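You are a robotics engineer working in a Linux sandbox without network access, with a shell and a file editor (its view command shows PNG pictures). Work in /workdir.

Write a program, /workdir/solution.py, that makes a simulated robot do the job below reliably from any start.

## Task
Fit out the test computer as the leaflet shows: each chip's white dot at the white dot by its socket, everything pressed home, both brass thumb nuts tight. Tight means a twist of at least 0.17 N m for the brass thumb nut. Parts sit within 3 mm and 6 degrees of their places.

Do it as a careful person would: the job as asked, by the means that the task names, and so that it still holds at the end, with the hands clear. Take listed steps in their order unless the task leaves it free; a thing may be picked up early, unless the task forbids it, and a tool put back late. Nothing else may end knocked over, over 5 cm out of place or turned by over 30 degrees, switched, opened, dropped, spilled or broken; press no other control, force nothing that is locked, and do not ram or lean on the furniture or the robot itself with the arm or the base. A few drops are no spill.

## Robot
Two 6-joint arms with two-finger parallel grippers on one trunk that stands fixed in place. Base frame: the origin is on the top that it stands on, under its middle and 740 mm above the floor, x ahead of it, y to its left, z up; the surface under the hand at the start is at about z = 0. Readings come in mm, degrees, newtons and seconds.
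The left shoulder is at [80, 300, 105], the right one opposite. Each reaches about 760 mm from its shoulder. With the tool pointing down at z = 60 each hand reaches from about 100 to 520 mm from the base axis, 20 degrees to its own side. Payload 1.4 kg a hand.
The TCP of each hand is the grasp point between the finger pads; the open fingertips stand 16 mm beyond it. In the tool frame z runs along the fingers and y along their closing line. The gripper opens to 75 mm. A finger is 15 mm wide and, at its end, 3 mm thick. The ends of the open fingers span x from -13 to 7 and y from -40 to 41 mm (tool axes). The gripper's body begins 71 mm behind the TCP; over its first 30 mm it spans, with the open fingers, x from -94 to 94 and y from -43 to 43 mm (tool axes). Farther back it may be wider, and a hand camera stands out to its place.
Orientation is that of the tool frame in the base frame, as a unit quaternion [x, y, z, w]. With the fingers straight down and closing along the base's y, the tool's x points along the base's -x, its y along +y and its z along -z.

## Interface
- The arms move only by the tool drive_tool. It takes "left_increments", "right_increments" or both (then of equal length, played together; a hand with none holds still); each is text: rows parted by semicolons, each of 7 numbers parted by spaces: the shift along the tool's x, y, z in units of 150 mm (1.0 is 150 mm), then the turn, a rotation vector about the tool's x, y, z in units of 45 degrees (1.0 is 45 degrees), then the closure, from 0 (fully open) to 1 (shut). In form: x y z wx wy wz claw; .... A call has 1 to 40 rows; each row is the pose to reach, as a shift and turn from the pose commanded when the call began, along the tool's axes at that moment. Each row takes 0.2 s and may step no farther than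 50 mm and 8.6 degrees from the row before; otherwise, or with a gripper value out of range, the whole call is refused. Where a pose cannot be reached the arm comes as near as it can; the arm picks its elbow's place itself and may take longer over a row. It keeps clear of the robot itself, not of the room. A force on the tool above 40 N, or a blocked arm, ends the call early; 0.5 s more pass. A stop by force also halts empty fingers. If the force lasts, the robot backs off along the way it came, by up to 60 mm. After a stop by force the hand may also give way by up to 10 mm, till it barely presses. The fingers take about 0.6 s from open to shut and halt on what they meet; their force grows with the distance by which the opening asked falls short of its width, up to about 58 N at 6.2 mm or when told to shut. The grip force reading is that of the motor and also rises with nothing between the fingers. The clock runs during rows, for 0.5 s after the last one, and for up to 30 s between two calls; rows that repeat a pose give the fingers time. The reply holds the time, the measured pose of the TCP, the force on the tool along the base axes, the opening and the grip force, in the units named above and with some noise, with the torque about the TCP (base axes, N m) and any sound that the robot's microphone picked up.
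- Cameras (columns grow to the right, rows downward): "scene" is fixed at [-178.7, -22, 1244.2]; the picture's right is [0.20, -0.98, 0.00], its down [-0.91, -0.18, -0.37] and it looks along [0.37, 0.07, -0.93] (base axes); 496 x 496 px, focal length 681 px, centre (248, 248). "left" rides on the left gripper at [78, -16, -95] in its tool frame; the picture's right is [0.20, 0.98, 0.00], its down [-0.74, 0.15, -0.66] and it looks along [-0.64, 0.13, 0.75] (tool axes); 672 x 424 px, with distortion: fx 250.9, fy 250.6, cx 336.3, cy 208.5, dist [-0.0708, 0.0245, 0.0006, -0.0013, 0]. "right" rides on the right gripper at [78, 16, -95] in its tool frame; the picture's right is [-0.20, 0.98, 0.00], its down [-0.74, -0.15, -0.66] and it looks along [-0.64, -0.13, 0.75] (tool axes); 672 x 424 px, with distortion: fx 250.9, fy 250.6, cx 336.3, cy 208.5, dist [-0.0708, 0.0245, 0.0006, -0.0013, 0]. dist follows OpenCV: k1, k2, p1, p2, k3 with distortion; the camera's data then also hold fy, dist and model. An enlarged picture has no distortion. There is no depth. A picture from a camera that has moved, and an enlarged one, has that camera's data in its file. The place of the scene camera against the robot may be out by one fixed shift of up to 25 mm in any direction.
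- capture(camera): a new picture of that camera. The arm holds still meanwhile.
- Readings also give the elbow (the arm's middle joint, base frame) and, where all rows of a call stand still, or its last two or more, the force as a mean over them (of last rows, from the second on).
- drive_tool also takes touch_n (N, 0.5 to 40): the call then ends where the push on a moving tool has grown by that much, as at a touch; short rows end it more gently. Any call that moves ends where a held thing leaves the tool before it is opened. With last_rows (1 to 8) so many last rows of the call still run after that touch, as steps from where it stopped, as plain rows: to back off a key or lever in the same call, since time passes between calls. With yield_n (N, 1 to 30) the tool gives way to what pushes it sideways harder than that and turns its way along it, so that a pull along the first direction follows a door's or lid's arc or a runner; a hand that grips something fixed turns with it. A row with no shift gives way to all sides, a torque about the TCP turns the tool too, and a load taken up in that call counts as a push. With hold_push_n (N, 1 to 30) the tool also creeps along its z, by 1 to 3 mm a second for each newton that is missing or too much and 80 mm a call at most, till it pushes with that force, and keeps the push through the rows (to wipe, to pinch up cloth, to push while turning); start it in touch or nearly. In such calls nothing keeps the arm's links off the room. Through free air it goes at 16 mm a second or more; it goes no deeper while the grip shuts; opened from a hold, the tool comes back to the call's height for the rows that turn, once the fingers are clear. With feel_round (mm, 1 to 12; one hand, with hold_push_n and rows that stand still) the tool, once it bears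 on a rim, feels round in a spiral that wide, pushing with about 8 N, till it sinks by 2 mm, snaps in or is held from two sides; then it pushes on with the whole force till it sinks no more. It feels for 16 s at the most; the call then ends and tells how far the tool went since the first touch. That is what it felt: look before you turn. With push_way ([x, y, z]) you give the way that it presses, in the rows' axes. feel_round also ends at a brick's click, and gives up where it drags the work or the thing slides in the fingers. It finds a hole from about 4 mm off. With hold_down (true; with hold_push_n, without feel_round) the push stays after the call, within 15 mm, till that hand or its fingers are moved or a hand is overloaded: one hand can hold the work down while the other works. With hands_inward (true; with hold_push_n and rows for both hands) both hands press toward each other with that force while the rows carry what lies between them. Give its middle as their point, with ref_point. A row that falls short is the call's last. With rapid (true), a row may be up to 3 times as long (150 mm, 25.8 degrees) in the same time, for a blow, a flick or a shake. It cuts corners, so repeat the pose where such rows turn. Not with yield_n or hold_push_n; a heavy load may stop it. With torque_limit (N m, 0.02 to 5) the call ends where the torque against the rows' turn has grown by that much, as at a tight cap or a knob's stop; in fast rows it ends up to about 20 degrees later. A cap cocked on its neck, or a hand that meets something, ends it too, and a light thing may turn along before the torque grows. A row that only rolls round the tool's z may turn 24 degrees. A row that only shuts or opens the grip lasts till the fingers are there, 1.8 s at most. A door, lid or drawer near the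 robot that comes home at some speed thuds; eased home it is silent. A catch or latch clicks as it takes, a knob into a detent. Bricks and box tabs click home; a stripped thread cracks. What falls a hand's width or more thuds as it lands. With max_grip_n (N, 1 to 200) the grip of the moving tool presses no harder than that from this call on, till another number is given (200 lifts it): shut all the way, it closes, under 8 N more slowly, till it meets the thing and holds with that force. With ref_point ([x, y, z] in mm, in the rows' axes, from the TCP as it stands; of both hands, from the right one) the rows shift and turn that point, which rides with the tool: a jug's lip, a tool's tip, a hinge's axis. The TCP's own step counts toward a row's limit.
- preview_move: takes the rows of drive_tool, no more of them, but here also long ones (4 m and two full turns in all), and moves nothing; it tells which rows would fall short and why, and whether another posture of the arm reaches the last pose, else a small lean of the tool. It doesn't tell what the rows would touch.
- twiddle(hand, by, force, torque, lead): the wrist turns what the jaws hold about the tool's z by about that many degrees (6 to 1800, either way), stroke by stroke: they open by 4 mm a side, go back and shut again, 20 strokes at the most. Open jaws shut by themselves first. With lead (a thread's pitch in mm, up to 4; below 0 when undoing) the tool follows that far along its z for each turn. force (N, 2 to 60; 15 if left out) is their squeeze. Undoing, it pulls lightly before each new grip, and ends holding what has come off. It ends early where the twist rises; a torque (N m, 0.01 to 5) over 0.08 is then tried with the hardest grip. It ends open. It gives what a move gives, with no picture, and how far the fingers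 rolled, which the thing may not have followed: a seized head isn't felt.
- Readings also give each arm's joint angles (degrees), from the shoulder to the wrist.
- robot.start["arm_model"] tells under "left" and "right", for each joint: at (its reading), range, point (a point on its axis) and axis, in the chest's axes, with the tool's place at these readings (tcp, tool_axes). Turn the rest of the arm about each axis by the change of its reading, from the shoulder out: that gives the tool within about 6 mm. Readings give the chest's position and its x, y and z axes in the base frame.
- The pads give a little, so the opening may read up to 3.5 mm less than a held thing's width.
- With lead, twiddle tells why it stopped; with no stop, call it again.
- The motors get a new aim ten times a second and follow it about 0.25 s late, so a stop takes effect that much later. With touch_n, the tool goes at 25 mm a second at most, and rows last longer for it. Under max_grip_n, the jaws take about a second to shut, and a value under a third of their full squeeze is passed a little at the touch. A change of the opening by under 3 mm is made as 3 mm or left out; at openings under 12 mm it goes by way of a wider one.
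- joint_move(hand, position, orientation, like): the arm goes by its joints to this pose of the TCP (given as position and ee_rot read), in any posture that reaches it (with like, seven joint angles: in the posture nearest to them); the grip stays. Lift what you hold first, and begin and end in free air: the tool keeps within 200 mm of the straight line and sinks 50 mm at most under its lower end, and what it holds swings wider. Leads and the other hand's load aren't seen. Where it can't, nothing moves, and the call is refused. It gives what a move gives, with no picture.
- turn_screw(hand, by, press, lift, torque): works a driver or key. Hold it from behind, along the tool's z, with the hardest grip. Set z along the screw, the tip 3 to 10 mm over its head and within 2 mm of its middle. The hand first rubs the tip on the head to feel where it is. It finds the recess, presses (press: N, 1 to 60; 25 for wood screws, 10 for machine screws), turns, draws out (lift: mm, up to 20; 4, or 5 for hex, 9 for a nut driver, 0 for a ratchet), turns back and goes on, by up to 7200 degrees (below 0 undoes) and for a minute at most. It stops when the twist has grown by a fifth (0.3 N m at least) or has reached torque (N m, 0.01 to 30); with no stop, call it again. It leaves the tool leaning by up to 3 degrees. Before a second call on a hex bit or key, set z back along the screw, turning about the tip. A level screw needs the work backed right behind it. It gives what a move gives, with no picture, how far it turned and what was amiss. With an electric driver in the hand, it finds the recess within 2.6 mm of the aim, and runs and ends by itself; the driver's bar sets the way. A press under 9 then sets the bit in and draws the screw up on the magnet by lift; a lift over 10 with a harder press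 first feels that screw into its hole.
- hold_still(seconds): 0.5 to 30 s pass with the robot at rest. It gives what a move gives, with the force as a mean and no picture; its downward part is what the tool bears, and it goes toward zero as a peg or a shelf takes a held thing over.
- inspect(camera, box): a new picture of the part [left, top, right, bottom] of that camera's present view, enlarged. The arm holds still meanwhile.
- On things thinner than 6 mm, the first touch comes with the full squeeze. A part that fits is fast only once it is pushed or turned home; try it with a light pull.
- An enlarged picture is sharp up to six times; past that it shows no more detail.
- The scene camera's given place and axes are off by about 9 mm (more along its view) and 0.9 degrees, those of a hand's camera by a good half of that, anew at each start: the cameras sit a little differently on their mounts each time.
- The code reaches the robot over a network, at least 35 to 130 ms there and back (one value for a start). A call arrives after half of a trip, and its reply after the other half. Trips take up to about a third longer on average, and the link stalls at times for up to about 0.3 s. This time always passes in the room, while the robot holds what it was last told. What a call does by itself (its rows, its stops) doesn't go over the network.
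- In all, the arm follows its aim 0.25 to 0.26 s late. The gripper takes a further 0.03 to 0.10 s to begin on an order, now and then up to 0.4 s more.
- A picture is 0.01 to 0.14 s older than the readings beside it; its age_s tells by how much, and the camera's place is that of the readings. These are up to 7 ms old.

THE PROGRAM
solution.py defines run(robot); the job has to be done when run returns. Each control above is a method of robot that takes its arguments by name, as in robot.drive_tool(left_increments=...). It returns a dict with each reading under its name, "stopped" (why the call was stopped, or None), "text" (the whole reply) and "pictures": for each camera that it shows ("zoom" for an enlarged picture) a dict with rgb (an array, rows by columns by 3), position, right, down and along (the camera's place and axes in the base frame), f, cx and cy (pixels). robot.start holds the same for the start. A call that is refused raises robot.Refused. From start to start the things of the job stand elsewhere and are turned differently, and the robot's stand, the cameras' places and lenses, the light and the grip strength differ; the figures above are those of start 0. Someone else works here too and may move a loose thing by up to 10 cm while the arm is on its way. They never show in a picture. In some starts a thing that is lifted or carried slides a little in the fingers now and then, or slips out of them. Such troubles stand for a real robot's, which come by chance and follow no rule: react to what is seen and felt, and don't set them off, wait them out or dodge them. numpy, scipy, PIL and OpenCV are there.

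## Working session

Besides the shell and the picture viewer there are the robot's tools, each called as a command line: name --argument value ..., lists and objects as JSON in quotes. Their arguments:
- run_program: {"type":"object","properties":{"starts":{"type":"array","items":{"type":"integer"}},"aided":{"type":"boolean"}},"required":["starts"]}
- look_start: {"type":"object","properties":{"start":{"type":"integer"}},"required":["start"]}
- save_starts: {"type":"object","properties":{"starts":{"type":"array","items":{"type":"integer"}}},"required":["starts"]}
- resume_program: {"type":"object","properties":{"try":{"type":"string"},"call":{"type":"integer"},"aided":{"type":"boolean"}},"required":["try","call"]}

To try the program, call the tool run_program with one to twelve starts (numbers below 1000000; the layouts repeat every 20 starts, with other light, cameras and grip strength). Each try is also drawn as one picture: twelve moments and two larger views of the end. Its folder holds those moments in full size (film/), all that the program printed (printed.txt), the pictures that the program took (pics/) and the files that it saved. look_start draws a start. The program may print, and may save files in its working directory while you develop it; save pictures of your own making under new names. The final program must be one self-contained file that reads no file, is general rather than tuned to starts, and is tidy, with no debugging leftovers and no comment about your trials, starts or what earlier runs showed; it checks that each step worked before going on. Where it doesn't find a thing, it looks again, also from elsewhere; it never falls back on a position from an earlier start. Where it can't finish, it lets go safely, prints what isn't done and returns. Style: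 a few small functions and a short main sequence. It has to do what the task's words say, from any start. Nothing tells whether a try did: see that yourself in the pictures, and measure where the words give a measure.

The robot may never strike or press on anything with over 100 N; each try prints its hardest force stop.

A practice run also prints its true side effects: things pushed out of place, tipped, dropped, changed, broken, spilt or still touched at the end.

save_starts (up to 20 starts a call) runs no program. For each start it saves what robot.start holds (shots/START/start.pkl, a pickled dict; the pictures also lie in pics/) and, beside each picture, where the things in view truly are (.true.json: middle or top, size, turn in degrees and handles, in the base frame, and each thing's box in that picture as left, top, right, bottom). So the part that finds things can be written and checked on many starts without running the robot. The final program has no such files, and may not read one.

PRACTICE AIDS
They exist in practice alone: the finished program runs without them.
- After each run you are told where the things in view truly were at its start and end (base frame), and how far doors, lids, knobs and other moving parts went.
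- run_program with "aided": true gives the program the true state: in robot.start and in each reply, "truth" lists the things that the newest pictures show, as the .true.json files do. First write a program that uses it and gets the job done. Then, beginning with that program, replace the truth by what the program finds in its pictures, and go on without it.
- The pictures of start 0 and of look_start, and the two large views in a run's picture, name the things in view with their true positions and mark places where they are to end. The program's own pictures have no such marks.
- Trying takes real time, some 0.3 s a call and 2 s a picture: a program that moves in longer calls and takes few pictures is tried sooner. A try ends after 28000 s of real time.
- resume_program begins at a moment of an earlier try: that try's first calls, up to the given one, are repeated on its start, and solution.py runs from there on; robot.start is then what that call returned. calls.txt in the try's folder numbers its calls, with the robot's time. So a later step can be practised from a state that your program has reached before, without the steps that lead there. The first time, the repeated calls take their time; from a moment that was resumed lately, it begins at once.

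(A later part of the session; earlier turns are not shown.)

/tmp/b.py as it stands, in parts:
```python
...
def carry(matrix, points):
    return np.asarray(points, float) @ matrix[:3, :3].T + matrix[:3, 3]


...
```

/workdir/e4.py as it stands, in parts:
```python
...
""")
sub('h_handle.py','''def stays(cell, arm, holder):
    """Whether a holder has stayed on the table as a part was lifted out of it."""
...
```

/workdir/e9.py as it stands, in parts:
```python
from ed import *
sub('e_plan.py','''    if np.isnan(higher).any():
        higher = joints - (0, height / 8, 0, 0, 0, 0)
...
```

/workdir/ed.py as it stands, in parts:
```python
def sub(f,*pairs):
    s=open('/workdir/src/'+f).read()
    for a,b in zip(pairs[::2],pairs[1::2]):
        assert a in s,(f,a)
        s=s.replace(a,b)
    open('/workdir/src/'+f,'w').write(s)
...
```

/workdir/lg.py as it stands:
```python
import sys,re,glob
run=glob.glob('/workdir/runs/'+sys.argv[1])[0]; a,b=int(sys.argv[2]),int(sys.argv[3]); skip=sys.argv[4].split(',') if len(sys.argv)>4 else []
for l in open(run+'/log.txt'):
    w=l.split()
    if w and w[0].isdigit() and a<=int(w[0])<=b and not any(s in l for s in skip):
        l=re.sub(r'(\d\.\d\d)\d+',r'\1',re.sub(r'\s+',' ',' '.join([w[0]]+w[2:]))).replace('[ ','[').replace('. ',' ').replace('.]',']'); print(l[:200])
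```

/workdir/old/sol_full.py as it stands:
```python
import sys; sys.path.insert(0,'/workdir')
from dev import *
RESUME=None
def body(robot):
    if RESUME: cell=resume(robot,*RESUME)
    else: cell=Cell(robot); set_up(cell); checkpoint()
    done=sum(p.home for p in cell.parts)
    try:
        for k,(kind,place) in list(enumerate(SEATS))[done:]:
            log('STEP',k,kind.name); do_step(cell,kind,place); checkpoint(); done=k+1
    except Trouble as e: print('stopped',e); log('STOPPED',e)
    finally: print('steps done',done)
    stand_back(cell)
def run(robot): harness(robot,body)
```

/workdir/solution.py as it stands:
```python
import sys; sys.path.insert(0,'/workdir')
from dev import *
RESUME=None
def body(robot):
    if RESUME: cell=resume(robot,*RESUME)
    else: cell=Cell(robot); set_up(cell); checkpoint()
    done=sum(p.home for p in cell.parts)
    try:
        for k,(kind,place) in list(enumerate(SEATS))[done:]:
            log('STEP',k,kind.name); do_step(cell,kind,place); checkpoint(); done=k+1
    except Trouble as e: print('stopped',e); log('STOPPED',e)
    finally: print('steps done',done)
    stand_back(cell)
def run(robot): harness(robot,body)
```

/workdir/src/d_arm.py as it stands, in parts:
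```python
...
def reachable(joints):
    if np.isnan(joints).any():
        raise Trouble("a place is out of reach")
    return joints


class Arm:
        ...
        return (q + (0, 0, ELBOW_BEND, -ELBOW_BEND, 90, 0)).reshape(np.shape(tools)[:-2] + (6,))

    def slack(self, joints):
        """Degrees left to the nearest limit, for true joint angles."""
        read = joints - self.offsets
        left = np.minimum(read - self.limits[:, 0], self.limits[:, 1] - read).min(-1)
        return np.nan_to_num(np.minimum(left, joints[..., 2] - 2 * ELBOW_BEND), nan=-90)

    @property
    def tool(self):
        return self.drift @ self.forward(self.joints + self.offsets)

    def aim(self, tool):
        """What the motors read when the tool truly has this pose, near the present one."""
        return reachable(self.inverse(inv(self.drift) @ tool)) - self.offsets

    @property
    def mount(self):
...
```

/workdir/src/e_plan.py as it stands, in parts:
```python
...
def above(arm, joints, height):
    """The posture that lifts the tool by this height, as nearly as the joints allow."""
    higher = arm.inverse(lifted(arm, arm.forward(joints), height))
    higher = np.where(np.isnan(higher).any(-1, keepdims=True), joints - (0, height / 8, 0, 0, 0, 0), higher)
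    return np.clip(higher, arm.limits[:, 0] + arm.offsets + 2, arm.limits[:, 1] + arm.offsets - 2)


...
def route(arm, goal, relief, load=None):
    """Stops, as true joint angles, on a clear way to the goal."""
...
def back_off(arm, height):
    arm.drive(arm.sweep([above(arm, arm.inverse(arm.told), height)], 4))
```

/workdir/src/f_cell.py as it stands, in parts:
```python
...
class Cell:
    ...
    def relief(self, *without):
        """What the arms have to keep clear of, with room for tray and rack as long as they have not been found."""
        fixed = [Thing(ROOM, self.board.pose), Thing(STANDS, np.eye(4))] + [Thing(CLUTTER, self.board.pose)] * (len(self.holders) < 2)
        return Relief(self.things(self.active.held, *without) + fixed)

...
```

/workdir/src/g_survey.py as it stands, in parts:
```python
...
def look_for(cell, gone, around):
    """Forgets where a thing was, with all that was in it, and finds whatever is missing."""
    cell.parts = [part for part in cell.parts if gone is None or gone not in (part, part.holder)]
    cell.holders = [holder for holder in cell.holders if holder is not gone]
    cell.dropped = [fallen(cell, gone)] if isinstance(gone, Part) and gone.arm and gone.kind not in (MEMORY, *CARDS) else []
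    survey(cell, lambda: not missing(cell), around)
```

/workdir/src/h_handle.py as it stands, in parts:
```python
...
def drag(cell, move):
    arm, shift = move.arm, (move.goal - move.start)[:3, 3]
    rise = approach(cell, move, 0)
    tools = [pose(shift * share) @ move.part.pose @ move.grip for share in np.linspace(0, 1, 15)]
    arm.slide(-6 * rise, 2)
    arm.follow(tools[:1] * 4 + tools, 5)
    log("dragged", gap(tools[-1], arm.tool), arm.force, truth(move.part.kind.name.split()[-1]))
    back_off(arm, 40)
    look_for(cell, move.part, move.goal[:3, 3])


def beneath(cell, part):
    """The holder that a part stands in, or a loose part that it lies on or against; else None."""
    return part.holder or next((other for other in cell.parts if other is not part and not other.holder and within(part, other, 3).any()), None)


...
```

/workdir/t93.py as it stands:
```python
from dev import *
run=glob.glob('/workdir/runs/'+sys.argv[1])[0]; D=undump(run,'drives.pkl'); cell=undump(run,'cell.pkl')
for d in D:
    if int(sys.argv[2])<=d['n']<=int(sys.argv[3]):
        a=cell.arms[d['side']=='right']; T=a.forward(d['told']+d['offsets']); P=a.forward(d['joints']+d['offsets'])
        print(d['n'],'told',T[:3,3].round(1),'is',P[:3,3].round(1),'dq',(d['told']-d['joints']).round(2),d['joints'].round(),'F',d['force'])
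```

```bash
cd /workdir && grep -A1 "REPLY" runs/077_start152/log.txt | tail -7 | cut -c1-520; python t93.py 077_start152 852 880 | cut -c1-200; python lg.py 077_start136 381 470 fit#,held,LOOKOUT,candidate | cut -c1-170; sed -n '/def travel/,/def take_up/p' src/f_cell.py
```

```text
 687   1239       held [-6.  7.  1.] tilt 0 est 1 w 0.5 F [-1.3  0.3 -0.6]
--
 860   1556   REPLY drive_tool {} | None | left hand out of reach, approached as far as the arm can: row 10 (row 10: joint 4 at its end (1 is at the shoulder); short by 11.0 mm and 2.0 degrees) / left joints allow a turn about the tool's z of: [0.0, -40.0] / stops so far: 1
 861   1557 TROUBLE Trouble('the arm was stopped on its way')
--
 873   1583   REPLY drive_tool {} | None | left hand out of reach, approached as far as the arm can: row 10 (row 10: joint 4 at its end (1 is at the shoulder); short by 11.0 mm and 2.0 degrees) / left joints allow a turn about the tool's z of: [0.0, -40.0] / stops so far: 1
 874   1584 TROUBLE Trouble('the arm was stopped on its way')
853 told [410.1  77.5 119.3] is [409.9  77.1 117.8] dq [-0.14 -0.4   0.56 -0.63 -0.38  0.3 ] [-55.  40.  54.  60.  60. -51.] F [2.9 3.3 2.3]
854 told [410.1  77.5 119.3] is [410.1  77.1 117.9] dq [-0.12 -0.15  0.06 -0.18 -0.25  0.35] [-55.  40.  55.  60.  60. -51.] F [-0.2  0.8  0.4]
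855 told [410.2  77.7 144.3] is [409.9  77.1 146.1] dq [-0.13  0.62 -0.66  0.36 -0.34  0.21] [-55.  41.  46.  66.  60. -51.] F [-1.5 -3.2 -1.2]
856 told [ 325.1 -300.   310. ] is [ 326.  -298.4  310.8] dq [ 0.45 -0.18  0.25  0.01  0.3   0.5 ] [ -2. -20.  84.  70.  90.  -3.] F [-0.5  0.9  1.5]
857 told [ 325.1 -300.   310. ] is [ 324.8 -299.3  310.3] dq [ 0.17  0.11 -0.05  0.02  0.1   0.31] [ -2. -20.  85.  70.  90.  -3.] F [0.3 0.2 1.3]
859 told [324.5 299.1 308.6] is [324.5 299.1 308.6] dq [-0.12  0.02 -0.04  0.06 -0.23 -0.16] [ -1. -20.  86.  72.  90.   1.] F [-0.2 -1.  -0.2]
861 told [415.   85.9 144.7] is [414.9  86.  144.9] dq [ 0.07  0.05 -0.05  0.02  0.16  0.07] [ 28.  32.  57.  88. 100.  72.] F [-0.1  1.   0.7]
862 told [415.   85.9 144.7] is [415.   86.2 144.8] dq [ 0.1   0.07 -0.09  0.06  0.17  0.1 ] [ 28.  32.  57.  88. 100.  72.] F [ 0.1  0.  -0.2]
863 told [456.   62.3 175.8] is [455.9  62.7 175.4] dq [ 0.04  0.11 -0.26  0.12  0.02 -0.03] [ 28.  35.  47.  84. 100.  72.] F [ 1.8 -0.4  0.5]
865 told [325.1 300.  310. ] is [326.1 300.5 308.9] dq [ 0.01 -0.24 -0.04  0.04 -0.24 -0.31] [ -1. -20.  86.  72.  89.   1.] F [ 1.8 -0.9  2.1]
866 told [325.1 300.  310. ] is [326.1 300.3 308.9] dq [ 0.2  -0.24 -0.04  0.04  0.23  0.07] [ -2. -20.  86.  72.  89.   1.] F [ 0.2 -0.6  0.1]
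868 told [416.2  71.  142.1] is [416.2  72.7 146.5] dq [ 0.28  0.52 -0.08  0.56  0.58  0.86] [-42.  38.  52.  61. 117.  38.] F [5.1 2.6 3.2]
870 told [ 325.1 -300.   310. ] is [ 324.6 -299.5  310.7] dq [-0.18  0.09  0.07 -0.07 -0.55 -0.27] [ -1. -20.  85.  70.  91.  -3.] F [2.  0.4 1.8]
872 told [326.1 300.3 308.9] is [326.1 300.1 308.9] dq [-0.05  0.   -0.    0.    0.01  0.07] [ -2. -20.  86.  72.  89.   1.] F [-0.1  0.2 -0.4]
874 told [414.5  86.9 145.1] is [414.3  87.  145.3] dq [-0.    0.05 -0.04 -0.02 -0.   -0.  ] [ 28.  32.  58.  87. 100.  72.] F [ 0.4  0.2 -0.5]
875 told [414.5  86.9 145.1] is [414.4  87.1 145.2] dq [ 0.02  0.05 -0.05  0.01  0.    0.02] [ 28.  32.  58.  87. 100.  72.] F [-0.2  0.6 -0.4]
876 told [454.2  64.3 175.8] is [453.9  64.9 176. ] dq [ 0.08 -0.02  0.11 -0.21  0.11 -0.03] [ 28.  35.  47.  84. 100.  72.] F [-9.3  5.  -5.7]
878 told [325.1 300.  310. ] is [325.6 300.8 310. ] dq [ 0.14 -0.2   0.19 -0.12 -0.07 -0.01] [ -2. -20.  85.  72.  89.   1.] F [ 1.5 -1.1  1.7]
879 told [325.1 300.  310. ] is [325.6 300.9 310. ] dq [ 0.26 -0.2   0.19 -0.12  0.16  0.15] [ -2. -20.  85.  72.  89.   1.] F [ 0.4 -0.2  0.8]
381 seen at seat 0.81 0.01 0.10 [-0.02 -0.07 0.02 0.1 -0.01 -0.04]
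381 CHECKPOINT
381 STEP 6 fuse
381 MOVE fuse right False grip 14.18 [492.57 -2.87 7.71 -0.06 -0.15 -110.73] [-329.66 -2.08] tilt -30.00 [8.24 -0.01 17.66]
390 gripped [-0.55 -2.14 -2.35 7.56 -0.5 12.96] 17.6
394 TROUBLE Lost('the clamp bar is not where it was')
408 score clamp bar [np.float64(0.98)] [470.32 44.94 -0.33 0.14 -0.3 -111.98]
408 FOUND clamp bar loose [470.12 44.99 -0.08 0.14 -0.3 -111.98]
413 score clamp bar [np.float64(0.71)] [470.22 44.88 0.32 0.09 -0.14 -111.99]
413 CONFIRMED clamp bar True [470.2 45.12 -0.18 0.09 -0.14 -111.99]
413 MOVE fuse left False DRAG 7.07 [491.95 -5.5 3.56 -0.31 -0.4 -97.36] [6.08 34.47] tilt 0.39 [8.17 -3.16 20.58]
423 dragged [-0.11 -11.72 1.12 -1.41 -0.62 -0.96] [0.6 -3.2 4.4] [([487.0, 23.0, 3.0], [0.0, 5.0], 172.0, 90), ([239.0, 56.0, 26.0], [17.0, 36.0], 90.0, 0)]
429 score fuse [np.float64(0.78), np.float64(0.53)] [484.54 39.76 3.81 -8.12 4.11 -98.21]
429 FOUND fuse loose [483.69 39.67 6.31 -8.12 4.11 -98.21]
432 score fuse [np.float64(0.76), np.float64(0.49)] [485.72 37.62 -7.16 -10.53 -3.32 -98.99]
432 CONFIRMED fuse False [486.79 40.06 6.34 -10.53 -3.32 -98.99]
432 MOVE fuse right False grip 17.41 [486.79 40.06 6.34 -10.53 -3.32 -98.99] [-323.89 -45.02] tilt -38.00 [10.52 -0 17.22]
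444 gripped [-0.4 -0 -0.92 -0 0.04 0 ] 0.0
444 TROUBLE Lost('the fuse is not where it was')
454 score fuse [np.float64(0.78), np.float64(0.5)] [484.8 39.69 4.33 -8.03 3.24 -98.27]
454 FOUND fuse loose [484.11 39.64 6.33 -8.03 3.24 -98.27]
457 score fuse [np.float64(0.74), np.float64(0.48)] [486.08 37.76 -6.22 -9.89 -4.1 -99.04]
457 CONFIRMED fuse False [487.05 40.07 6.53 -9.89 -4.1 -99.04]
457 MOVE fuse left False DRAG 6.14 [487.05 40.07 6.53 -9.89 -4.1 -99.04] [6.08 -34.47] tilt -9.29 [8.21 -2.68 20.66]
466 dragged [-2.97 10.67 -3.2 1.65 1.11 0.05] [-2.4 1.7 3.1] [([482.0, 14.0, 3.0], [0.0, 5.0], 172.0, 90), ([239.0, 56.0, 26.0], [17.0, 36.0], 90.0, 0)]
    def travel(self, arm, joints):
        load = None if arm.held is None else carry(arm.held.in_hand, arm.held.kind.skin)
        stops = route(arm, reachable(joints), self.relief(), load)
        arm.drift = np.eye(4)
        if not arm.drive(arm.sweep([stop - arm.offsets for stop in stops])) or norm(gap(arm.tool, arm.forward(joints))[:3]) > 25:
            raise Trouble("the arm was stopped on its way")

    def try_travel(self, arm, joints):
        with contextlib.suppress(Trouble):
            self.travel(arm, joints)
            return True
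        return False

    def look_elsewhere(self, arm, point, along, distances=(200, 260)):
        """Takes the camera to some other place nearby from which it sees this point, if it can along this line."""
        joints, sights = viewpoints(arm, point, distances, self.relief())
        away = norm(joints - arm.joints, axis=1)
        order = np.argsort(away / 100 + 3 * (away < 20) - 2 * abs(sights @ along) + self.chance.random(len(joints)) / 2)
        any(self.try_travel(arm, joints[k]) for k in order[:3])

    def other(self, arm):
        return self.arms[arm is self.arms[0]]

    def take_up(self, arm):
```

```bash
cd /workdir && python lg.py 077_start136 382 396 | cut -c1-170; python t93.py 077_start136 386 394 | cut -c1-150; python - <<'EOF'
from ed import *
sub('d_arm.py', '''    @property
    def tool(self):''', '''    def bounded(self, joints):
        """The nearest true joint angles that are clear of the limits."""
        return np.clip(joints, self.limits[:, 0] + self.offsets + 2, self.limits[:, 1] + self.offsets - 2)

    @property
    def tool(self):''')
sub('e_plan.py', """    higher = np.where(np.isnan(higher).any(-1, keepdims=True), joints - (0, height / 8, 0, 0, 0, 0), higher)
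    return np.clip(higher, arm.limits[:, 0] + arm.offsets + 2, arm.limits[:, 1] + arm.offsets - 2)
""", """    return arm.bounded(np.where(np.isnan(higher).any(-1, keepdims=True), joints - (0, height / 8, 0, 0, 0, 0), higher))
""")
sub('f_cell.py', """        load = None if arm.held is None else carry(arm.held.in_hand, arm.held.kind.skin)
        stops = route(arm, reachable(joints), self.relief(), load)
""", """        load = None if arm.held is None else carry(arm.held.in_hand, arm.held.kind.skin)
        joints = reachable(joints + np.clip(arm.bounded(joints) - joints, -8, 8))
        stops = route(arm, joints, self.relief(), load)
""")
sub('h_handle.py', """    arm, shift = move.arm, (move.goal - move.start)[:3, 3]
""", """    arm, shift, base = move.arm, (move.goal - move.start)[:3, 3], beneath(cell, move.part)
""", """    back_off(arm, 40)
    look_for(cell, move.part""", """    back_off(arm, 40)
    cell.parts = [part for part in cell.parts if part is not base]
    look_for(cell, move.part""")
EOF
```

```text
384 fit#258 sight fuse 0.71 n=80 [0.9 -2.8 -3.7 -0.4 0.1 -2 ] 0.8s
386 fit#259 sight fuse 0.65 n=184 [-0.6 0.7 0.1 -0.4 0.1 0 ] 0.8s
389 fit#260 sight fuse 0.66 n=181 [-0.1 0.1 0 -0.2 0.2 -0.2] 0.3s
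390 gripped [-0.55 -2.14 -2.35 7.56 -0.5 12.96] 17.6
391 held [-6 16 6] tilt 93 est 1 w 17.6 F [0.9 -1.1 0.5]
392 fit#261 stays clamp bar 0.09 n=333 [-0.9 1.1 2.3 0.2 0 -0.1] 0.7s
393 held [-7 16 5] tilt 93 est 1 w 17.6 F [0.9 0.9 0.4]
394 TROUBLE Lost('the clamp bar is not where it was')
387 told [489.6 -13.2  23.1] is [490.2 -12.2  27.9] dq [ 0.04  0.51  0.07 -0.   -0.07 -0.02] [-31.  47.  60.  53. 113.  50.] F [-0.1  0.5  1. ]
388 told [489.6 -13.2  19.1] is [490.3 -12.6  24.3] dq [0.04 0.6  0.   0.02 0.07 0.13] [-31.  47.  61.  52. 113.  50.] F [-0.9  0.7  1. ]
390 told [489.6 -13.2  19.1] is [490.4 -12.7  24.2] dq [ 0.02  0.58  0.03 -0.02  0.03 -0.06] [-31.  47.  61.  52. 113.  50.] F [0.1 0.  0.9]
391 told [489.8 -13.1  45.1] is [490.3 -12.9  45.7] dq [-0.02  0.26 -0.38  0.44 -0.03 -0.06] [-31.  47.  56.  58. 113.  50.] F [ 0.9 -1.1  0.5]
393 told [489.6 -13.2  17.1] is [490.2 -13.1  20.1] dq [ 0.02  0.18  0.33 -0.29  0.11 -0.06] [-31.  48.  61.  52. 113.  50.] F [0.9 0.9 0.4]
394 told [489.6 -13.2  17.1] is [490.1 -13.1  18.9] dq [ 0.03  0.05  0.31 -0.22  0.16  0.09] [-31.  48.  61.  52. 113.  50.] F [-0.1  0.8  0.8]
```

```bash
cd /workdir && cp old/sol_full.py solution.py; python -c "import core; print('ok')"
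```

```text
ok
```

run_program --starts '[125,131,137,138,139,140,141,142,143,144,150,156]' --aided true

```text
start 125: the program ran to its end; ended at 3092 s after 1544 calls; force stops 0; side effects: none; picture: runs/078_start125/film.png
truly, at the start (base frame, mm): card clamp bar middle [464.0, 65.0, 4.0], turned -12.0 degrees; processor chip middle [233.0, 273.0, 16.0], turned -97.0 degrees; video chip middle [328.0, 302.0, 16.0], turned 83.0 degrees; test rom chip middle [243.0, 346.0, 16.0], turned 83.0 degrees; test rom chip middle [287.0, 334.0, 16.0], turned -97.0 degrees; clock chip middle [278.0, 266.0, 18.0], turned -97.0 degrees; heat sink middle [487.0, 285.0, 6.0], turned -128.0 degrees; blade fuse middle [489.0, 213.0, 3.0], turned 84.0 degrees; blade fuse middle [86.0, 84.0, 3.0], turned 151.0 degrees; memory module middle [269.0, -258.0, 20.0], turned -74.0 degrees; memory module middle [295.0, -251.0, 20.0], turned -74.0 degrees; memory module middle [322.0, -243.0, 20.0], turned -74.0 degrees; memory module middle [349.0, -235.0, 20.0], turned -74.0 degrees; blue plug-in card middle [416.0, -216.0, 41.0], turned -74.0 degrees; yellow plug-in card middle [449.0, -206.0, 41.0], turned -74.0 degrees; red plug-in card middle [384.0, -225.0, 41.0], turned -74.0 degrees
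truly, at the end (base frame, mm): card clamp bar middle [360.0, 85.0, 91.0], turned 90.0 degrees; processor chip middle [276.0, 118.0, 20.0], turned -90.0 degrees; video chip middle [277.0, 46.0, 20.0], turned -90.0 degrees; test rom chip middle [277.0, -67.0, 20.0], turned -89.0 degrees; test rom chip middle [277.0, -16.0, 20.0], turned -89.0 degrees; clock chip middle [236.0, 122.0, 23.0], turned -89.0 degrees; heat sink middle [277.0, 46.0, 29.0], turned 90.0 degrees; blade fuse middle [239.0, 14.0, 27.0], turned -90.0 degrees; blade fuse middle [239.0, 56.0, 27.0], turned -90.0 degrees; memory module middle [328.0, -37.0, 29.0], turned -90.0 degrees; memory module middle [352.0, -37.0, 29.0], turned -90.0 degrees; memory module middle [376.0, -37.0, 29.0], turned -90.0 degrees; memory module middle [400.0, -37.0, 29.0], turned -90.0 degrees; blue plug-in card middle [333.0, 86.0, 52.0], turned -90.0 degrees; yellow plug-in card middle [359.0, 86.0, 52.0], turned -90.0 degrees; red plug-in card middle [385.0, 86.0, 52.0], turned -90.0 degrees
stopped the thumb nut can't be fitted (the fingers do not get round the thumb nut)
steps done 17
calls 1544 robot s 3092 real 1753 (in calls 1299) cpu 254

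start 131: the program ran to its end; ended at 2022 s after 997 calls; force stops 0; side effects: none; picture: runs/078_start131/film.png
truly, at the start (base frame, mm): card clamp bar middle [83.0, 100.0, 4.0], turned 127.0 degrees; processor chip middle [172.0, 376.0, 16.0], turned -83.0 degrees; video chip middle [257.0, 427.0, 16.0], turned 97.0 degrees; test rom chip middle [164.0, 449.0, 16.0], turned 97.0 degrees; test rom chip middle [209.0, 448.0, 16.0], turned -83.0 degrees; clock chip middle [217.0, 380.0, 18.0], turned -83.0 degrees; heat sink middle [413.0, 299.0, 6.0], turned -165.0 degrees; blade fuse middle [-23.0, 412.0, 3.0], turned -52.0 degrees; blade fuse middle [126.0, 233.0, 3.0], turned 89.0 degrees; memory module middle [167.0, -54.0, 20.0], turned -108.0 degrees; memory module middle [194.0, -63.0, 20.0], turned -108.0 degrees; memory module middle [221.0, -71.0, 20.0], turned -108.0 degrees; memory module middle [247.0, -80.0, 20.0], turned -108.0 degrees; blue plug-in card middle [314.0, -101.0, 41.0], turned -108.0 degrees; yellow plug-in card middle [346.0, -111.0, 41.0], turned -108.0 degrees; red plug-in card middle [281.0, -91.0, 41.0], turned -108.0 degrees
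truly, at the end (base frame, mm): card clamp bar middle [312.0, 235.0, 90.0], turned -90.0 degrees; processor chip middle [227.0, 268.0, 20.0], turned -90.0 degrees; test rom chip middle [227.0, 134.0, 20.0], turned -90.0 degrees; test rom chip middle [227.0, 83.0, 20.0], turned -90.0 degrees; clock chip middle [187.0, 272.0, 23.0], turned -90.0 degrees; heat sink middle [227.0, 196.0, 29.0], turned 90.0 degrees; blade fuse middle [189.0, 164.0, 27.0], turned -90.0 degrees; blade fuse middle [189.0, 206.0, 27.0], turned 90.0 degrees; memory module middle [350.0, 112.0, 29.0], turned -90.0 degrees; memory module middle [326.0, 112.0, 29.0], turned -90.0 degrees; memory module middle [302.0, 112.0, 29.0], turned -90.0 degrees; memory module middle [278.0, 112.0, 29.0], turned -90.0 degrees; blue plug-in card middle [284.0, 235.0, 52.0], turned -90.0 degrees; yellow plug-in card middle [310.0, 235.0, 52.0], turned -90.0 degrees; red plug-in card middle [336.0, 235.0, 52.0], turned -90.0 degrees; brass thumb nut middle [360.0, 235.0, 101.0], turned 146.0 degrees
steps done 18
calls 997 robot s 2022 real 1229 (in calls 868) cpu 163

start 137: the program ran to its end; ended at 2046 s after 1020 calls; force stops 0; side effects: none; picture: runs/078_start137/film.png
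truly, at the start (base frame, mm): card clamp bar middle [451.0, 208.0, 4.0], turned 5.0 degrees; processor chip middle [197.0, 369.0, 16.0], turned -93.0 degrees; video chip middle [289.0, 404.0, 16.0], turned 87.0 degrees; test rom chip middle [201.0, 442.0, 16.0], turned 87.0 degrees; test rom chip middle [246.0, 433.0, 16.0], turned -93.0 degrees; clock chip middle [242.0, 365.0, 18.0], turned -93.0 degrees; heat sink middle [413.0, 514.0, 6.0], turned 10.0 degrees; blade fuse middle [418.0, 357.0, 3.0], turned -165.0 degrees; blade fuse middle [337.0, 498.0, 3.0], turned -59.0 degrees; memory module middle [165.0, -73.0, 20.0], turned -82.0 degrees; memory module middle [193.0, -69.0, 20.0], turned -82.0 degrees; memory module middle [221.0, -65.0, 20.0], turned -82.0 degrees; memory module middle [249.0, -61.0, 20.0], turned -82.0 degrees; blue plug-in card middle [318.0, -52.0, 41.0], turned -82.0 degrees; yellow plug-in card middle [351.0, -47.0, 41.0], turned -82.0 degrees; red plug-in card middle [284.0, -56.0, 41.0], turned -82.0 degrees
truly, at the end (base frame, mm): card clamp bar middle [362.0, 234.0, 90.0], turned 90.0 degrees; processor chip middle [277.0, 268.0, 20.0], turned -90.0 degrees; video chip middle [277.0, 196.0, 20.0], turned -90.0 degrees; test rom chip middle [277.0, 134.0, 20.0], turned -90.0 degrees; test rom chip middle [277.0, 83.0, 20.0], turned -90.0 degrees; clock chip middle [237.0, 272.0, 23.0], turned -90.0 degrees; heat sink middle [277.0, 196.0, 29.0], turned -90.0 degrees; blade fuse middle [239.0, 206.0, 27.0], turned 90.0 degrees; blade fuse middle [239.0, 164.0, 27.0], turned -90.0 degrees; memory module middle [400.0, 112.0, 29.0], turned -90.0 degrees; memory module middle [376.0, 112.0, 29.0], turned -90.0 degrees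; memory module middle [352.0, 112.0, 29.0], turned -90.0 degrees; memory module middle [328.0, 112.0, 29.0], turned -90.0 degrees; blue plug-in card middle [334.0, 235.0, 52.0], turned -90.0 degrees; yellow plug-in card middle [360.0, 235.0, 52.0], turned -90.0 degrees; red plug-in card middle [386.0, 235.0, 52.0], turned -90.0 degrees
steps done 18
calls 1020 robot s 2046 real 1245 (in calls 917) cpu 142

start 138: the program ran to its end; ended at 2289 s after 1140 calls; force stops 0; side effects: none; picture: runs/078_start138/film.png
truly, at the start (base frame, mm): card clamp bar middle [469.0, 451.0, 4.0], turned -16.0 degrees; processor chip middle [240.0, 522.0, 16.0], turned -90.0 degrees; video chip middle [330.0, 563.0, 16.0], turned 90.0 degrees; test rom chip middle [240.0, 596.0, 16.0], turned 90.0 degrees; test rom chip middle [285.0, 589.0, 16.0], turned -90.0 degrees; clock chip middle [285.0, 521.0, 18.0], turned -90.0 degrees; heat sink middle [153.0, 441.0, 6.0], turned 42.0 degrees; blade fuse middle [461.0, 554.0, 3.0], turned -167.0 degrees; blade fuse middle [382.0, 699.0, 3.0], turned -23.0 degrees; memory module middle [198.0, 71.0, 20.0], turned -87.0 degrees; memory module middle [226.0, 73.0, 20.0], turned -87.0 degrees; memory module middle [254.0, 74.0, 20.0], turned -87.0 degrees; memory module middle [282.0, 76.0, 20.0], turned -87.0 degrees; blue plug-in card middle [351.0, 79.0, 41.0], turned -87.0 degrees; yellow plug-in card middle [385.0, 81.0, 41.0], turned -87.0 degrees; red plug-in card middle [317.0, 77.0, 41.0], turned -87.0 degrees
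truly, at the end (base frame, mm): card clamp bar middle [362.0, 386.0, 90.0], turned -90.0 degrees; processor chip middle [277.0, 418.0, 20.0], turned -90.0 degrees; video chip middle [277.0, 346.0, 20.0], turned -90.0 degrees; test rom chip middle [277.0, 284.0, 20.0], turned -90.0 degrees; test rom chip middle [277.0, 233.0, 20.0], turned -90.0 degrees; clock chip middle [237.0, 422.0, 23.0], turned -90.0 degrees; heat sink middle [277.0, 346.0, 29.0], turned -90.0 degrees; blade fuse middle [239.0, 356.0, 27.0], turned -90.0 degrees; blade fuse middle [239.0, 314.0, 27.0], turned 90.0 degrees; memory module middle [400.0, 262.0, 29.0], turned -90.0 degrees; memory module middle [376.0, 262.0, 29.0], turned -90.0 degrees; memory module middle [352.0, 262.0, 29.0], turned -90.0 degrees; memory module middle [328.0, 262.0, 29.0], turned -90.0 degrees; blue plug-in card middle [334.0, 385.0, 52.0], turned -90.0 degrees; yellow plug-in card middle [360.0, 385.0, 52.0], turned -90.0 degrees; red plug-in card middle [386.0, 385.0, 52.0], turned -90.0 degrees
steps done 18
calls 1140 robot s 2289 real 1394 (in calls 1025) cpu 167

start 139: the program ran to its end; ended at 2195 s after 1066 calls; force stops 0; side effects: none; picture: runs/078_start139/film.png
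truly, at the start (base frame, mm): card clamp bar middle [427.0, 225.0, 4.0], turned -14.0 degrees; processor chip middle [73.0, 457.0, 16.0], turned -88.0 degrees; video chip middle [162.0, 500.0, 16.0], turned 92.0 degrees; test rom chip middle [71.0, 531.0, 16.0], turned 92.0 degrees; test rom chip middle [116.0, 525.0, 16.0], turned -88.0 degrees; clock chip middle [118.0, 457.0, 18.0], turned -88.0 degrees; heat sink middle [304.0, 540.0, 6.0], turned -97.0 degrees; blade fuse middle [372.0, 481.0, 3.0], turned -97.0 degrees; blade fuse middle [110.0, 624.0, 3.0], turned -1.0 degrees; memory module middle [124.0, 62.0, 20.0], turned -100.0 degrees; memory module middle [152.0, 57.0, 20.0], turned -100.0 degrees; memory module middle [179.0, 52.0, 20.0], turned -100.0 degrees; memory module middle [207.0, 47.0, 20.0], turned -100.0 degrees; blue plug-in card middle [276.0, 36.0, 41.0], turned -100.0 degrees; yellow plug-in card middle [309.0, 30.0, 41.0], turned -100.0 degrees; red plug-in card middle [242.0, 41.0, 41.0], turned -100.0 degrees
truly, at the end (base frame, mm): card clamp bar middle [311.0, 335.0, 90.0], turned 90.0 degrees; processor chip middle [227.0, 368.0, 20.0], turned -90.0 degrees; test rom chip middle [227.0, 234.0, 20.0], turned -90.0 degrees; test rom chip middle [227.0, 183.0, 20.0], turned -90.0 degrees; clock chip middle [187.0, 372.0, 23.0], turned -90.0 degrees; heat sink middle [227.0, 296.0, 29.0], turned 90.0 degrees; blade fuse middle [189.0, 306.0, 27.0], turned 90.0 degrees; blade fuse middle [189.0, 264.0, 27.0], turned -90.0 degrees; memory module middle [350.0, 212.0, 29.0], turned -90.0 degrees; memory module middle [326.0, 212.0, 29.0], turned -90.0 degrees; memory module middle [302.0, 212.0, 29.0], turned -90.0 degrees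; memory module middle [278.0, 212.0, 29.0], turned -90.0 degrees; blue plug-in card middle [284.0, 335.0, 52.0], turned -90.0 degrees; yellow plug-in card middle [310.0, 335.0, 52.0], turned -90.0 degrees; red plug-in card middle [336.0, 335.0, 52.0], turned -90.0 degrees; brass thumb nut middle [360.0, 335.0, 101.0], turned 95.0 degrees
steps done 18
calls 1066 robot s 2195 real 1347 (in calls 986) cpu 160

start 140: the program ran to its end; ended at 566 s after 287 calls; force stops 0; side effects: none; picture: runs/078_start140/film.png
truly, at the start (base frame, mm): card clamp bar middle [471.0, 128.0, 4.0], turned -160.0 degrees; processor chip middle [260.0, 240.0, 16.0], turned -68.0 degrees; video chip middle [328.0, 312.0, 16.0], turned 112.0 degrees; test rom chip middle [232.0, 308.0, 16.0], turned 112.0 degrees; test rom chip middle [276.0, 319.0, 16.0], turned -68.0 degrees; clock chip middle [338.0, 227.0, 9.0], turned 161.0 degrees; heat sink middle [466.0, 234.0, 6.0], turned -108.0 degrees; blade fuse middle [135.0, 266.0, 3.0], turned -176.0 degrees; blade fuse middle [367.0, 178.0, 3.0], turned -164.0 degrees; memory module middle [184.0, -258.0, 20.0], turned -79.0 degrees; memory module middle [211.0, -252.0, 20.0], turned -79.0 degrees; memory module middle [239.0, -247.0, 20.0], turned -79.0 degrees; memory module middle [266.0, -242.0, 20.0], turned -79.0 degrees; blue plug-in card middle [335.0, -229.0, 41.0], turned -79.0 degrees; yellow plug-in card middle [368.0, -222.0, 41.0], turned -79.0 degrees; red plug-in card middle [301.0, -235.0, 41.0], turned -79.0 degrees
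truly, at the end (base frame, mm): card clamp bar middle [471.0, 128.0, 4.0], turned -160.0 degrees; processor chip middle [277.0, 118.0, 20.0], turned -90.0 degrees; video chip middle [277.0, 46.0, 20.0], turned -90.0 degrees; test rom chip middle [277.0, -67.0, 20.0], turned -90.0 degrees; test rom chip middle [277.0, -16.0, 20.0], turned -90.0 degrees; clock chip middle [237.0, 122.0, 24.0], turned -89.0 degrees; heat sink middle [466.0, 234.0, 6.0], turned -108.0 degrees; blade fuse middle [135.0, 266.0, 3.0], turned -176.0 degrees; blade fuse middle [367.0, 178.0, 3.0], turned -164.0 degrees; memory module middle [184.0, -258.0, 20.0], turned -79.0 degrees; memory module middle [211.0, -252.0, 20.0], turned -79.0 degrees; memory module middle [239.0, -247.0, 20.0], turned -79.0 degrees; memory module middle [266.0, -242.0, 20.0], turned -79.0 degrees; blue plug-in card middle [335.0, -229.0, 41.0], turned -79.0 degrees; yellow plug-in card middle [368.0, -222.0, 41.0], turned -79.0 degrees; red plug-in card middle [301.0, -235.0, 41.0], turned -79.0 degrees
stopped the clock chip can't be fitted (the hand met something)
steps done 4
calls 287 robot s 566 real 377 (in calls 197) cpu 54

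start 141: the program ran to its end; ended at 2407 s after 1173 calls; force stops 1, the hardest at 40 N; side effects: none; picture: runs/078_start141/film.png
truly, at the start (base frame, mm): card clamp bar middle [478.0, 422.0, 4.0], turned 16.0 degrees; processor chip middle [226.0, 520.0, 16.0], turned -89.0 degrees; video chip middle [315.0, 562.0, 16.0], turned 91.0 degrees; test rom chip middle [225.0, 594.0, 16.0], turned 91.0 degrees; test rom chip middle [270.0, 588.0, 16.0], turned -89.0 degrees; clock chip middle [271.0, 520.0, 18.0], turned -89.0 degrees; heat sink middle [453.0, 664.0, 6.0], turned -21.0 degrees; blade fuse middle [290.0, 693.0, 3.0], turned 10.0 degrees; blade fuse middle [359.0, 486.0, 6.0], turned 92.0 degrees; memory module middle [157.0, 103.0, 20.0], turned -97.0 degrees; memory module middle [185.0, 100.0, 20.0], turned -97.0 degrees; memory module middle [212.0, 97.0, 20.0], turned -97.0 degrees; memory module middle [240.0, 94.0, 20.0], turned -97.0 degrees; blue plug-in card middle [309.0, 86.0, 41.0], turned -97.0 degrees; yellow plug-in card middle [343.0, 82.0, 41.0], turned -97.0 degrees; red plug-in card middle [276.0, 90.0, 41.0], turned -97.0 degrees
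truly, at the end (base frame, mm): card clamp bar middle [362.0, 386.0, 90.0], turned -90.0 degrees; processor chip middle [277.0, 418.0, 20.0], turned -90.0 degrees; video chip middle [277.0, 346.0, 20.0], turned -90.0 degrees; test rom chip middle [277.0, 284.0, 20.0], turned -90.0 degrees; test rom chip middle [277.0, 233.0, 20.0], turned -90.0 degrees; clock chip middle [237.0, 422.0, 23.0], turned -90.0 degrees; heat sink middle [277.0, 346.0, 29.0], turned -90.0 degrees; blade fuse middle [239.0, 314.0, 27.0], turned 90.0 degrees; blade fuse middle [239.0, 356.0, 27.0], turned -90.0 degrees; memory module middle [328.0, 262.0, 29.0], turned -90.0 degrees; memory module middle [352.0, 262.0, 29.0], turned -90.0 degrees; memory module middle [376.0, 262.0, 29.0], turned -90.0 degrees; blue plug-in card middle [334.0, 385.0, 52.0], turned -90.0 degrees; yellow plug-in card middle [360.0, 385.0, 52.0], turned -90.0 degrees; red plug-in card middle [386.0, 385.0, 52.0], turned -90.0 degrees; brass thumb nut middle [312.0, 385.0, 101.0], turned -39.0 degrees
steps done 18
calls 1173 robot s 2406 real 1374 (in calls 1023) cpu 153

start 142: the program ran to its end; ended at 1939 s after 957 calls; force stops 0; side effects: none; picture: runs/078_start142/film.png
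truly, at the start (base frame, mm): card clamp bar middle [479.0, 227.0, 4.0], turned -16.0 degrees; processor chip middle [255.0, 386.0, 16.0], turned -83.0 degrees; video chip middle [340.0, 438.0, 16.0], turned 97.0 degrees; test rom chip middle [246.0, 459.0, 16.0], turned 97.0 degrees; test rom chip middle [292.0, 458.0, 16.0], turned -83.0 degrees; clock chip middle [300.0, 390.0, 18.0], turned -83.0 degrees; blade fuse middle [146.0, 128.0, 3.0], turned 146.0 degrees; blade fuse middle [358.0, 357.0, 3.0], turned 45.0 degrees; memory module middle [158.0, -41.0, 20.0], turned -96.0 degrees; memory module middle [186.0, -44.0, 20.0], turned -96.0 degrees; memory module middle [214.0, -47.0, 20.0], turned -96.0 degrees; memory module middle [242.0, -50.0, 20.0], turned -96.0 degrees; blue plug-in card middle [311.0, -57.0, 41.0], turned -96.0 degrees; yellow plug-in card middle [345.0, -61.0, 41.0], turned -96.0 degrees; red plug-in card middle [277.0, -54.0, 41.0], turned -96.0 degrees; brass thumb nut middle [466.0, 114.0, 7.0], turned 24.0 degrees
truly, at the end (base frame, mm): card clamp bar middle [362.0, 234.0, 90.0], turned 90.0 degrees; processor chip middle [277.0, 268.0, 20.0], turned -90.0 degrees; video chip middle [277.0, 196.0, 20.0], turned -90.0 degrees; test rom chip middle [277.0, 134.0, 20.0], turned -90.0 degrees; test rom chip middle [277.0, 83.0, 20.0], turned -90.0 degrees; clock chip middle [237.0, 272.0, 23.0], turned -90.0 degrees; heat sink middle [277.0, 196.0, 29.0], turned -90.0 degrees; blade fuse middle [239.0, 164.0, 27.0], turned -90.0 degrees; blade fuse middle [239.0, 206.0, 27.0], turned 90.0 degrees; memory module middle [400.0, 112.0, 29.0], turned -90.0 degrees; memory module middle [376.0, 112.0, 29.0], turned -90.0 degrees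; memory module middle [352.0, 112.0, 29.0], turned -90.0 degrees; memory module middle [328.0, 112.0, 29.0], turned -90.0 degrees; blue plug-in card middle [334.0, 235.0, 52.0], turned -90.0 degrees; yellow plug-in card middle [360.0, 235.0, 52.0], turned -90.0 degrees; red plug-in card middle [386.0, 235.0, 52.0], turned -90.0 degrees
steps done 18
calls 957 robot s 1939 real 1196 (in calls 863) cpu 133

start 143: the program ran to its end; ended at 166 s after 66 calls; force stops 0; side effects: none; picture: runs/078_start143/film.png
truly, at the start (base frame, mm): card clamp bar middle [488.0, 53.0, 4.0], turned 132.0 degrees; test rom chip middle [217.0, 614.0, 16.0], turned 78.0 degrees; heat sink middle [456.0, 429.0, 6.0], turned -64.0 degrees; blade fuse middle [437.0, 571.0, 3.0], turned -161.0 degrees; memory module middle [164.0, 63.0, 20.0], turned -83.0 degrees; memory module middle [191.0, 67.0, 20.0], turned -83.0 degrees; memory module middle [219.0, 70.0, 20.0], turned -83.0 degrees; memory module middle [247.0, 74.0, 20.0], turned -83.0 degrees; blue plug-in card middle [316.0, 83.0, 41.0], turned -83.0 degrees; yellow plug-in card middle [350.0, 87.0, 41.0], turned -83.0 degrees; red plug-in card middle [282.0, 79.0, 41.0], turned -83.0 degrees; brass thumb nut middle [477.0, 266.0, 7.0], turned -99.0 degrees; brass thumb nut middle [464.0, 174.0, 7.0], turned -57.0 degrees; lever unit middle [440.0, -295.0, 41.0], turned -82.0 degrees; test computer board middle [315.0, 330.0, 51.0], turned -90.0 degrees; encoder board middle [445.0, -400.0, 21.0], turned -90.0 degrees
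truly, at the end (base frame, mm): card clamp bar middle [488.0, 53.0, 4.0], turned 132.0 degrees; heat sink middle [456.0, 429.0, 6.0], turned -64.0 degrees; blade fuse middle [437.0, 571.0, 3.0], turned -161.0 degrees; memory module middle [164.0, 63.0, 20.0], turned -83.0 degrees; memory module middle [191.0, 67.0, 20.0], turned -83.0 degrees; memory module middle [219.0, 70.0, 20.0], turned -83.0 degrees; memory module middle [247.0, 74.0, 20.0], turned -83.0 degrees; blue plug-in card middle [316.0, 83.0, 41.0], turned -83.0 degrees; yellow plug-in card middle [350.0, 87.0, 41.0], turned -83.0 degrees; red plug-in card middle [282.0, 79.0, 41.0], turned -83.0 degrees; brass thumb nut middle [477.0, 266.0, 7.0], turned -99.0 degrees; brass thumb nut middle [464.0, 174.0, 7.0], turned -57.0 degrees; card holder middle [260.0, 76.0, 11.0], turned -83.0 degrees; test computer board middle [315.0, 330.0, 51.0], turned -90.0 degrees; arcade stick case middle [295.0, -400.0, 29.0], turned -90.0 degrees; lever unit middle [440.0, -295.0, 41.0], turned -82.0 degrees
Traceback (most recent call last):
  File "/workdir/dev.py", line 140, in harness
    try: body(R)
         ~~~~^^^
  File "solution.py", line 6, in body
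    else: cell=Cell(robot); set_up(cell); checkpoint()
                            ~~~~~~^^^^^^
  File "/workdir/all.py", line 1963, in set_up
  File "/workdir/all.py", line 1013, in calibrate
core.Trouble: the left camera does not find the board

calls 66 robot s 166 real 179 (in calls 44) cpu 32

start 144: the program ran to its end; ended at 2352 s after 1128 calls; force stops 1, the hardest at 40 N; side effects: none; picture: runs/078_start144/film.png
truly, at the start (base frame, mm): card clamp bar middle [463.0, 92.0, 4.0], turned 8.0 degrees; processor chip middle [235.0, 256.0, 16.0], turned -101.0 degrees; video chip middle [331.0, 280.0, 16.0], turned 79.0 degrees; test rom chip middle [249.0, 329.0, 16.0], turned 79.0 degrees; test rom chip middle [292.0, 314.0, 16.0], turned -101.0 degrees; clock chip middle [279.0, 247.0, 18.0], turned -101.0 degrees; heat sink middle [532.0, 330.0, 6.0], turned -73.0 degrees; blade fuse middle [467.0, 247.0, 3.0], turned 121.0 degrees; blade fuse middle [155.0, 254.0, 3.0], turned -51.0 degrees; memory module middle [189.0, -211.0, 20.0], turned -85.0 degrees; memory module middle [217.0, -209.0, 20.0], turned -85.0 degrees; memory module middle [245.0, -207.0, 20.0], turned -85.0 degrees; memory module middle [273.0, -204.0, 20.0], turned -85.0 degrees; blue plug-in card middle [342.0, -199.0, 41.0], turned -85.0 degrees; yellow plug-in card middle [376.0, -196.0, 41.0], turned -85.0 degrees; red plug-in card middle [308.0, -201.0, 41.0], turned -85.0 degrees
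truly, at the end (base frame, mm): card clamp bar middle [361.0, 84.0, 90.0], turned 90.0 degrees; processor chip middle [277.0, 118.0, 20.0], turned -90.0 degrees; video chip middle [277.0, 46.0, 20.0], turned -90.0 degrees; test rom chip middle [277.0, -16.0, 20.0], turned -90.0 degrees; test rom chip middle [277.0, -67.0, 20.0], turned -90.0 degrees; clock chip middle [237.0, 122.0, 23.0], turned -90.0 degrees; heat sink middle [277.0, 46.0, 29.0], turned -90.0 degrees; blade fuse middle [239.0, 56.0, 27.0], turned 90.0 degrees; blade fuse middle [239.0, 14.0, 27.0], turned -90.0 degrees; memory module middle [328.0, -38.0, 29.0], turned -90.0 degrees; memory module middle [352.0, -38.0, 29.0], turned -90.0 degrees; memory module middle [376.0, -38.0, 29.0], turned -90.0 degrees; memory module middle [400.0, -38.0, 29.0], turned -90.0 degrees; blue plug-in card middle [334.0, 85.0, 52.0], turned -90.0 degrees; yellow plug-in card middle [360.0, 85.0, 52.0], turned -90.0 degrees; red plug-in card middle [386.0, 85.0, 52.0], turned -90.0 degrees
steps done 18
calls 1128 robot s 2352 real 1374 (in calls 1010) cpu 168

start 150: the program ran to its end; ended at 2326 s after 1155 calls; force stops 0; side effects: none; picture: runs/078_start150/film.png
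truly, at the start (base frame, mm): card clamp bar middle [467.0, 375.0, 4.0], turned 6.0 degrees; processor chip middle [123.0, 545.0, 16.0], turned -96.0 degrees; video chip middle [217.0, 575.0, 16.0], turned 84.0 degrees; test rom chip middle [131.0, 618.0, 16.0], turned 84.0 degrees; test rom chip middle [175.0, 606.0, 16.0], turned -96.0 degrees; clock chip middle [168.0, 539.0, 18.0], turned -96.0 degrees; heat sink middle [132.0, 379.0, 6.0], turned 172.0 degrees; blade fuse middle [134.0, 691.0, 3.0], turned -45.0 degrees; blade fuse middle [227.0, 492.0, 4.0], turned -166.0 degrees; memory module middle [181.0, 64.0, 20.0], turned -86.0 degrees; memory module middle [209.0, 66.0, 20.0], turned -86.0 degrees; memory module middle [237.0, 68.0, 20.0], turned -86.0 degrees; memory module middle [265.0, 71.0, 20.0], turned -86.0 degrees; blue plug-in card middle [334.0, 76.0, 41.0], turned -86.0 degrees; yellow plug-in card middle [368.0, 78.0, 41.0], turned -86.0 degrees; red plug-in card middle [301.0, 73.0, 41.0], turned -86.0 degrees
truly, at the end (base frame, mm): card clamp bar middle [361.0, 385.0, 90.0], turned -90.0 degrees; processor chip middle [277.0, 418.0, 20.0], turned -90.0 degrees; video chip middle [277.0, 346.0, 20.0], turned -90.0 degrees; test rom chip middle [277.0, 284.0, 20.0], turned -90.0 degrees; clock chip middle [237.0, 422.0, 23.0], turned -90.0 degrees; heat sink middle [277.0, 346.0, 29.0], turned -90.0 degrees; blade fuse middle [239.0, 314.0, 27.0], turned -90.0 degrees; blade fuse middle [239.0, 356.0, 27.0], turned 90.0 degrees; memory module middle [376.0, 262.0, 29.0], turned -90.0 degrees; memory module middle [352.0, 262.0, 29.0], turned -90.0 degrees; memory module middle [328.0, 262.0, 29.0], turned -90.0 degrees; blue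 plug-in card middle [334.0, 385.0, 52.0], turned -90.0 degrees; yellow plug-in card middle [360.0, 385.0, 52.0], turned -90.0 degrees; red plug-in card middle [386.0, 385.0, 52.0], turned -90.0 degrees; brass thumb nut middle [410.0, 385.0, 101.0], turned -57.0 degrees; brass thumb nut middle [312.0, 385.0, 101.0], turned 12.0 degrees
steps done 18
calls 1155 robot s 2326 real 1367 (in calls 996) cpu 167

start 156: the program ran to its end; ended at 2407 s after 1155 calls; force stops 2, the hardest at 40 N; side effects: none; picture: runs/078_start156/film.png
truly, at the start (base frame, mm): card clamp bar middle [477.0, 44.0, 4.0], turned 1.0 degrees; processor chip middle [233.0, 204.0, 16.0], turned -86.0 degrees; video chip middle [320.0, 251.0, 16.0], turned 94.0 degrees; test rom chip middle [228.0, 278.0, 16.0], turned 94.0 degrees; test rom chip middle [273.0, 274.0, 16.0], turned -86.0 degrees; clock chip middle [278.0, 206.0, 18.0], turned -86.0 degrees; heat sink middle [384.0, 363.0, 6.0], turned -144.0 degrees; blade fuse middle [482.0, -5.0, 11.0], turned 159.0 degrees; blade fuse middle [447.0, 106.0, 3.0], turned 5.0 degrees; memory module middle [166.0, -205.0, 20.0], turned -85.0 degrees; memory module middle [194.0, -202.0, 20.0], turned -85.0 degrees; memory module middle [222.0, -200.0, 20.0], turned -85.0 degrees; memory module middle [250.0, -197.0, 20.0], turned -85.0 degrees; blue plug-in card middle [319.0, -191.0, 41.0], turned -85.0 degrees; yellow plug-in card middle [353.0, -187.0, 41.0], turned -85.0 degrees; red plug-in card middle [285.0, -194.0, 41.0], turned -85.0 degrees
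truly, at the end (base frame, mm): card clamp bar middle [361.0, 84.0, 90.0], turned 90.0 degrees; processor chip middle [277.0, 118.0, 20.0], turned -90.0 degrees; video chip middle [277.0, 46.0, 20.0], turned -90.0 degrees; test rom chip middle [277.0, -67.0, 20.0], turned -90.0 degrees; test rom chip middle [277.0, -16.0, 20.0], turned -90.0 degrees; clock chip middle [237.0, 122.0, 23.0], turned -90.0 degrees; heat sink middle [277.0, 46.0, 29.0], turned 90.0 degrees; blade fuse middle [239.0, 56.0, 27.0], turned 90.0 degrees; blade fuse middle [239.0, 14.0, 27.0], turned 90.0 degrees; memory module middle [328.0, -38.0, 29.0], turned -90.0 degrees; memory module middle [352.0, -38.0, 29.0], turned -90.0 degrees; memory module middle [376.0, -38.0, 29.0], turned -90.0 degrees; memory module middle [400.0, -38.0, 29.0], turned -90.0 degrees; blue plug-in card middle [334.0, 85.0, 52.0], turned -90.0 degrees; yellow plug-in card middle [360.0, 85.0, 52.0], turned -90.0 degrees; red plug-in card middle [386.0, 85.0, 52.0], turned -90.0 degrees
steps done 18
calls 1155 robot s 2407 real 1370 (in calls 1014) cpu 159
```

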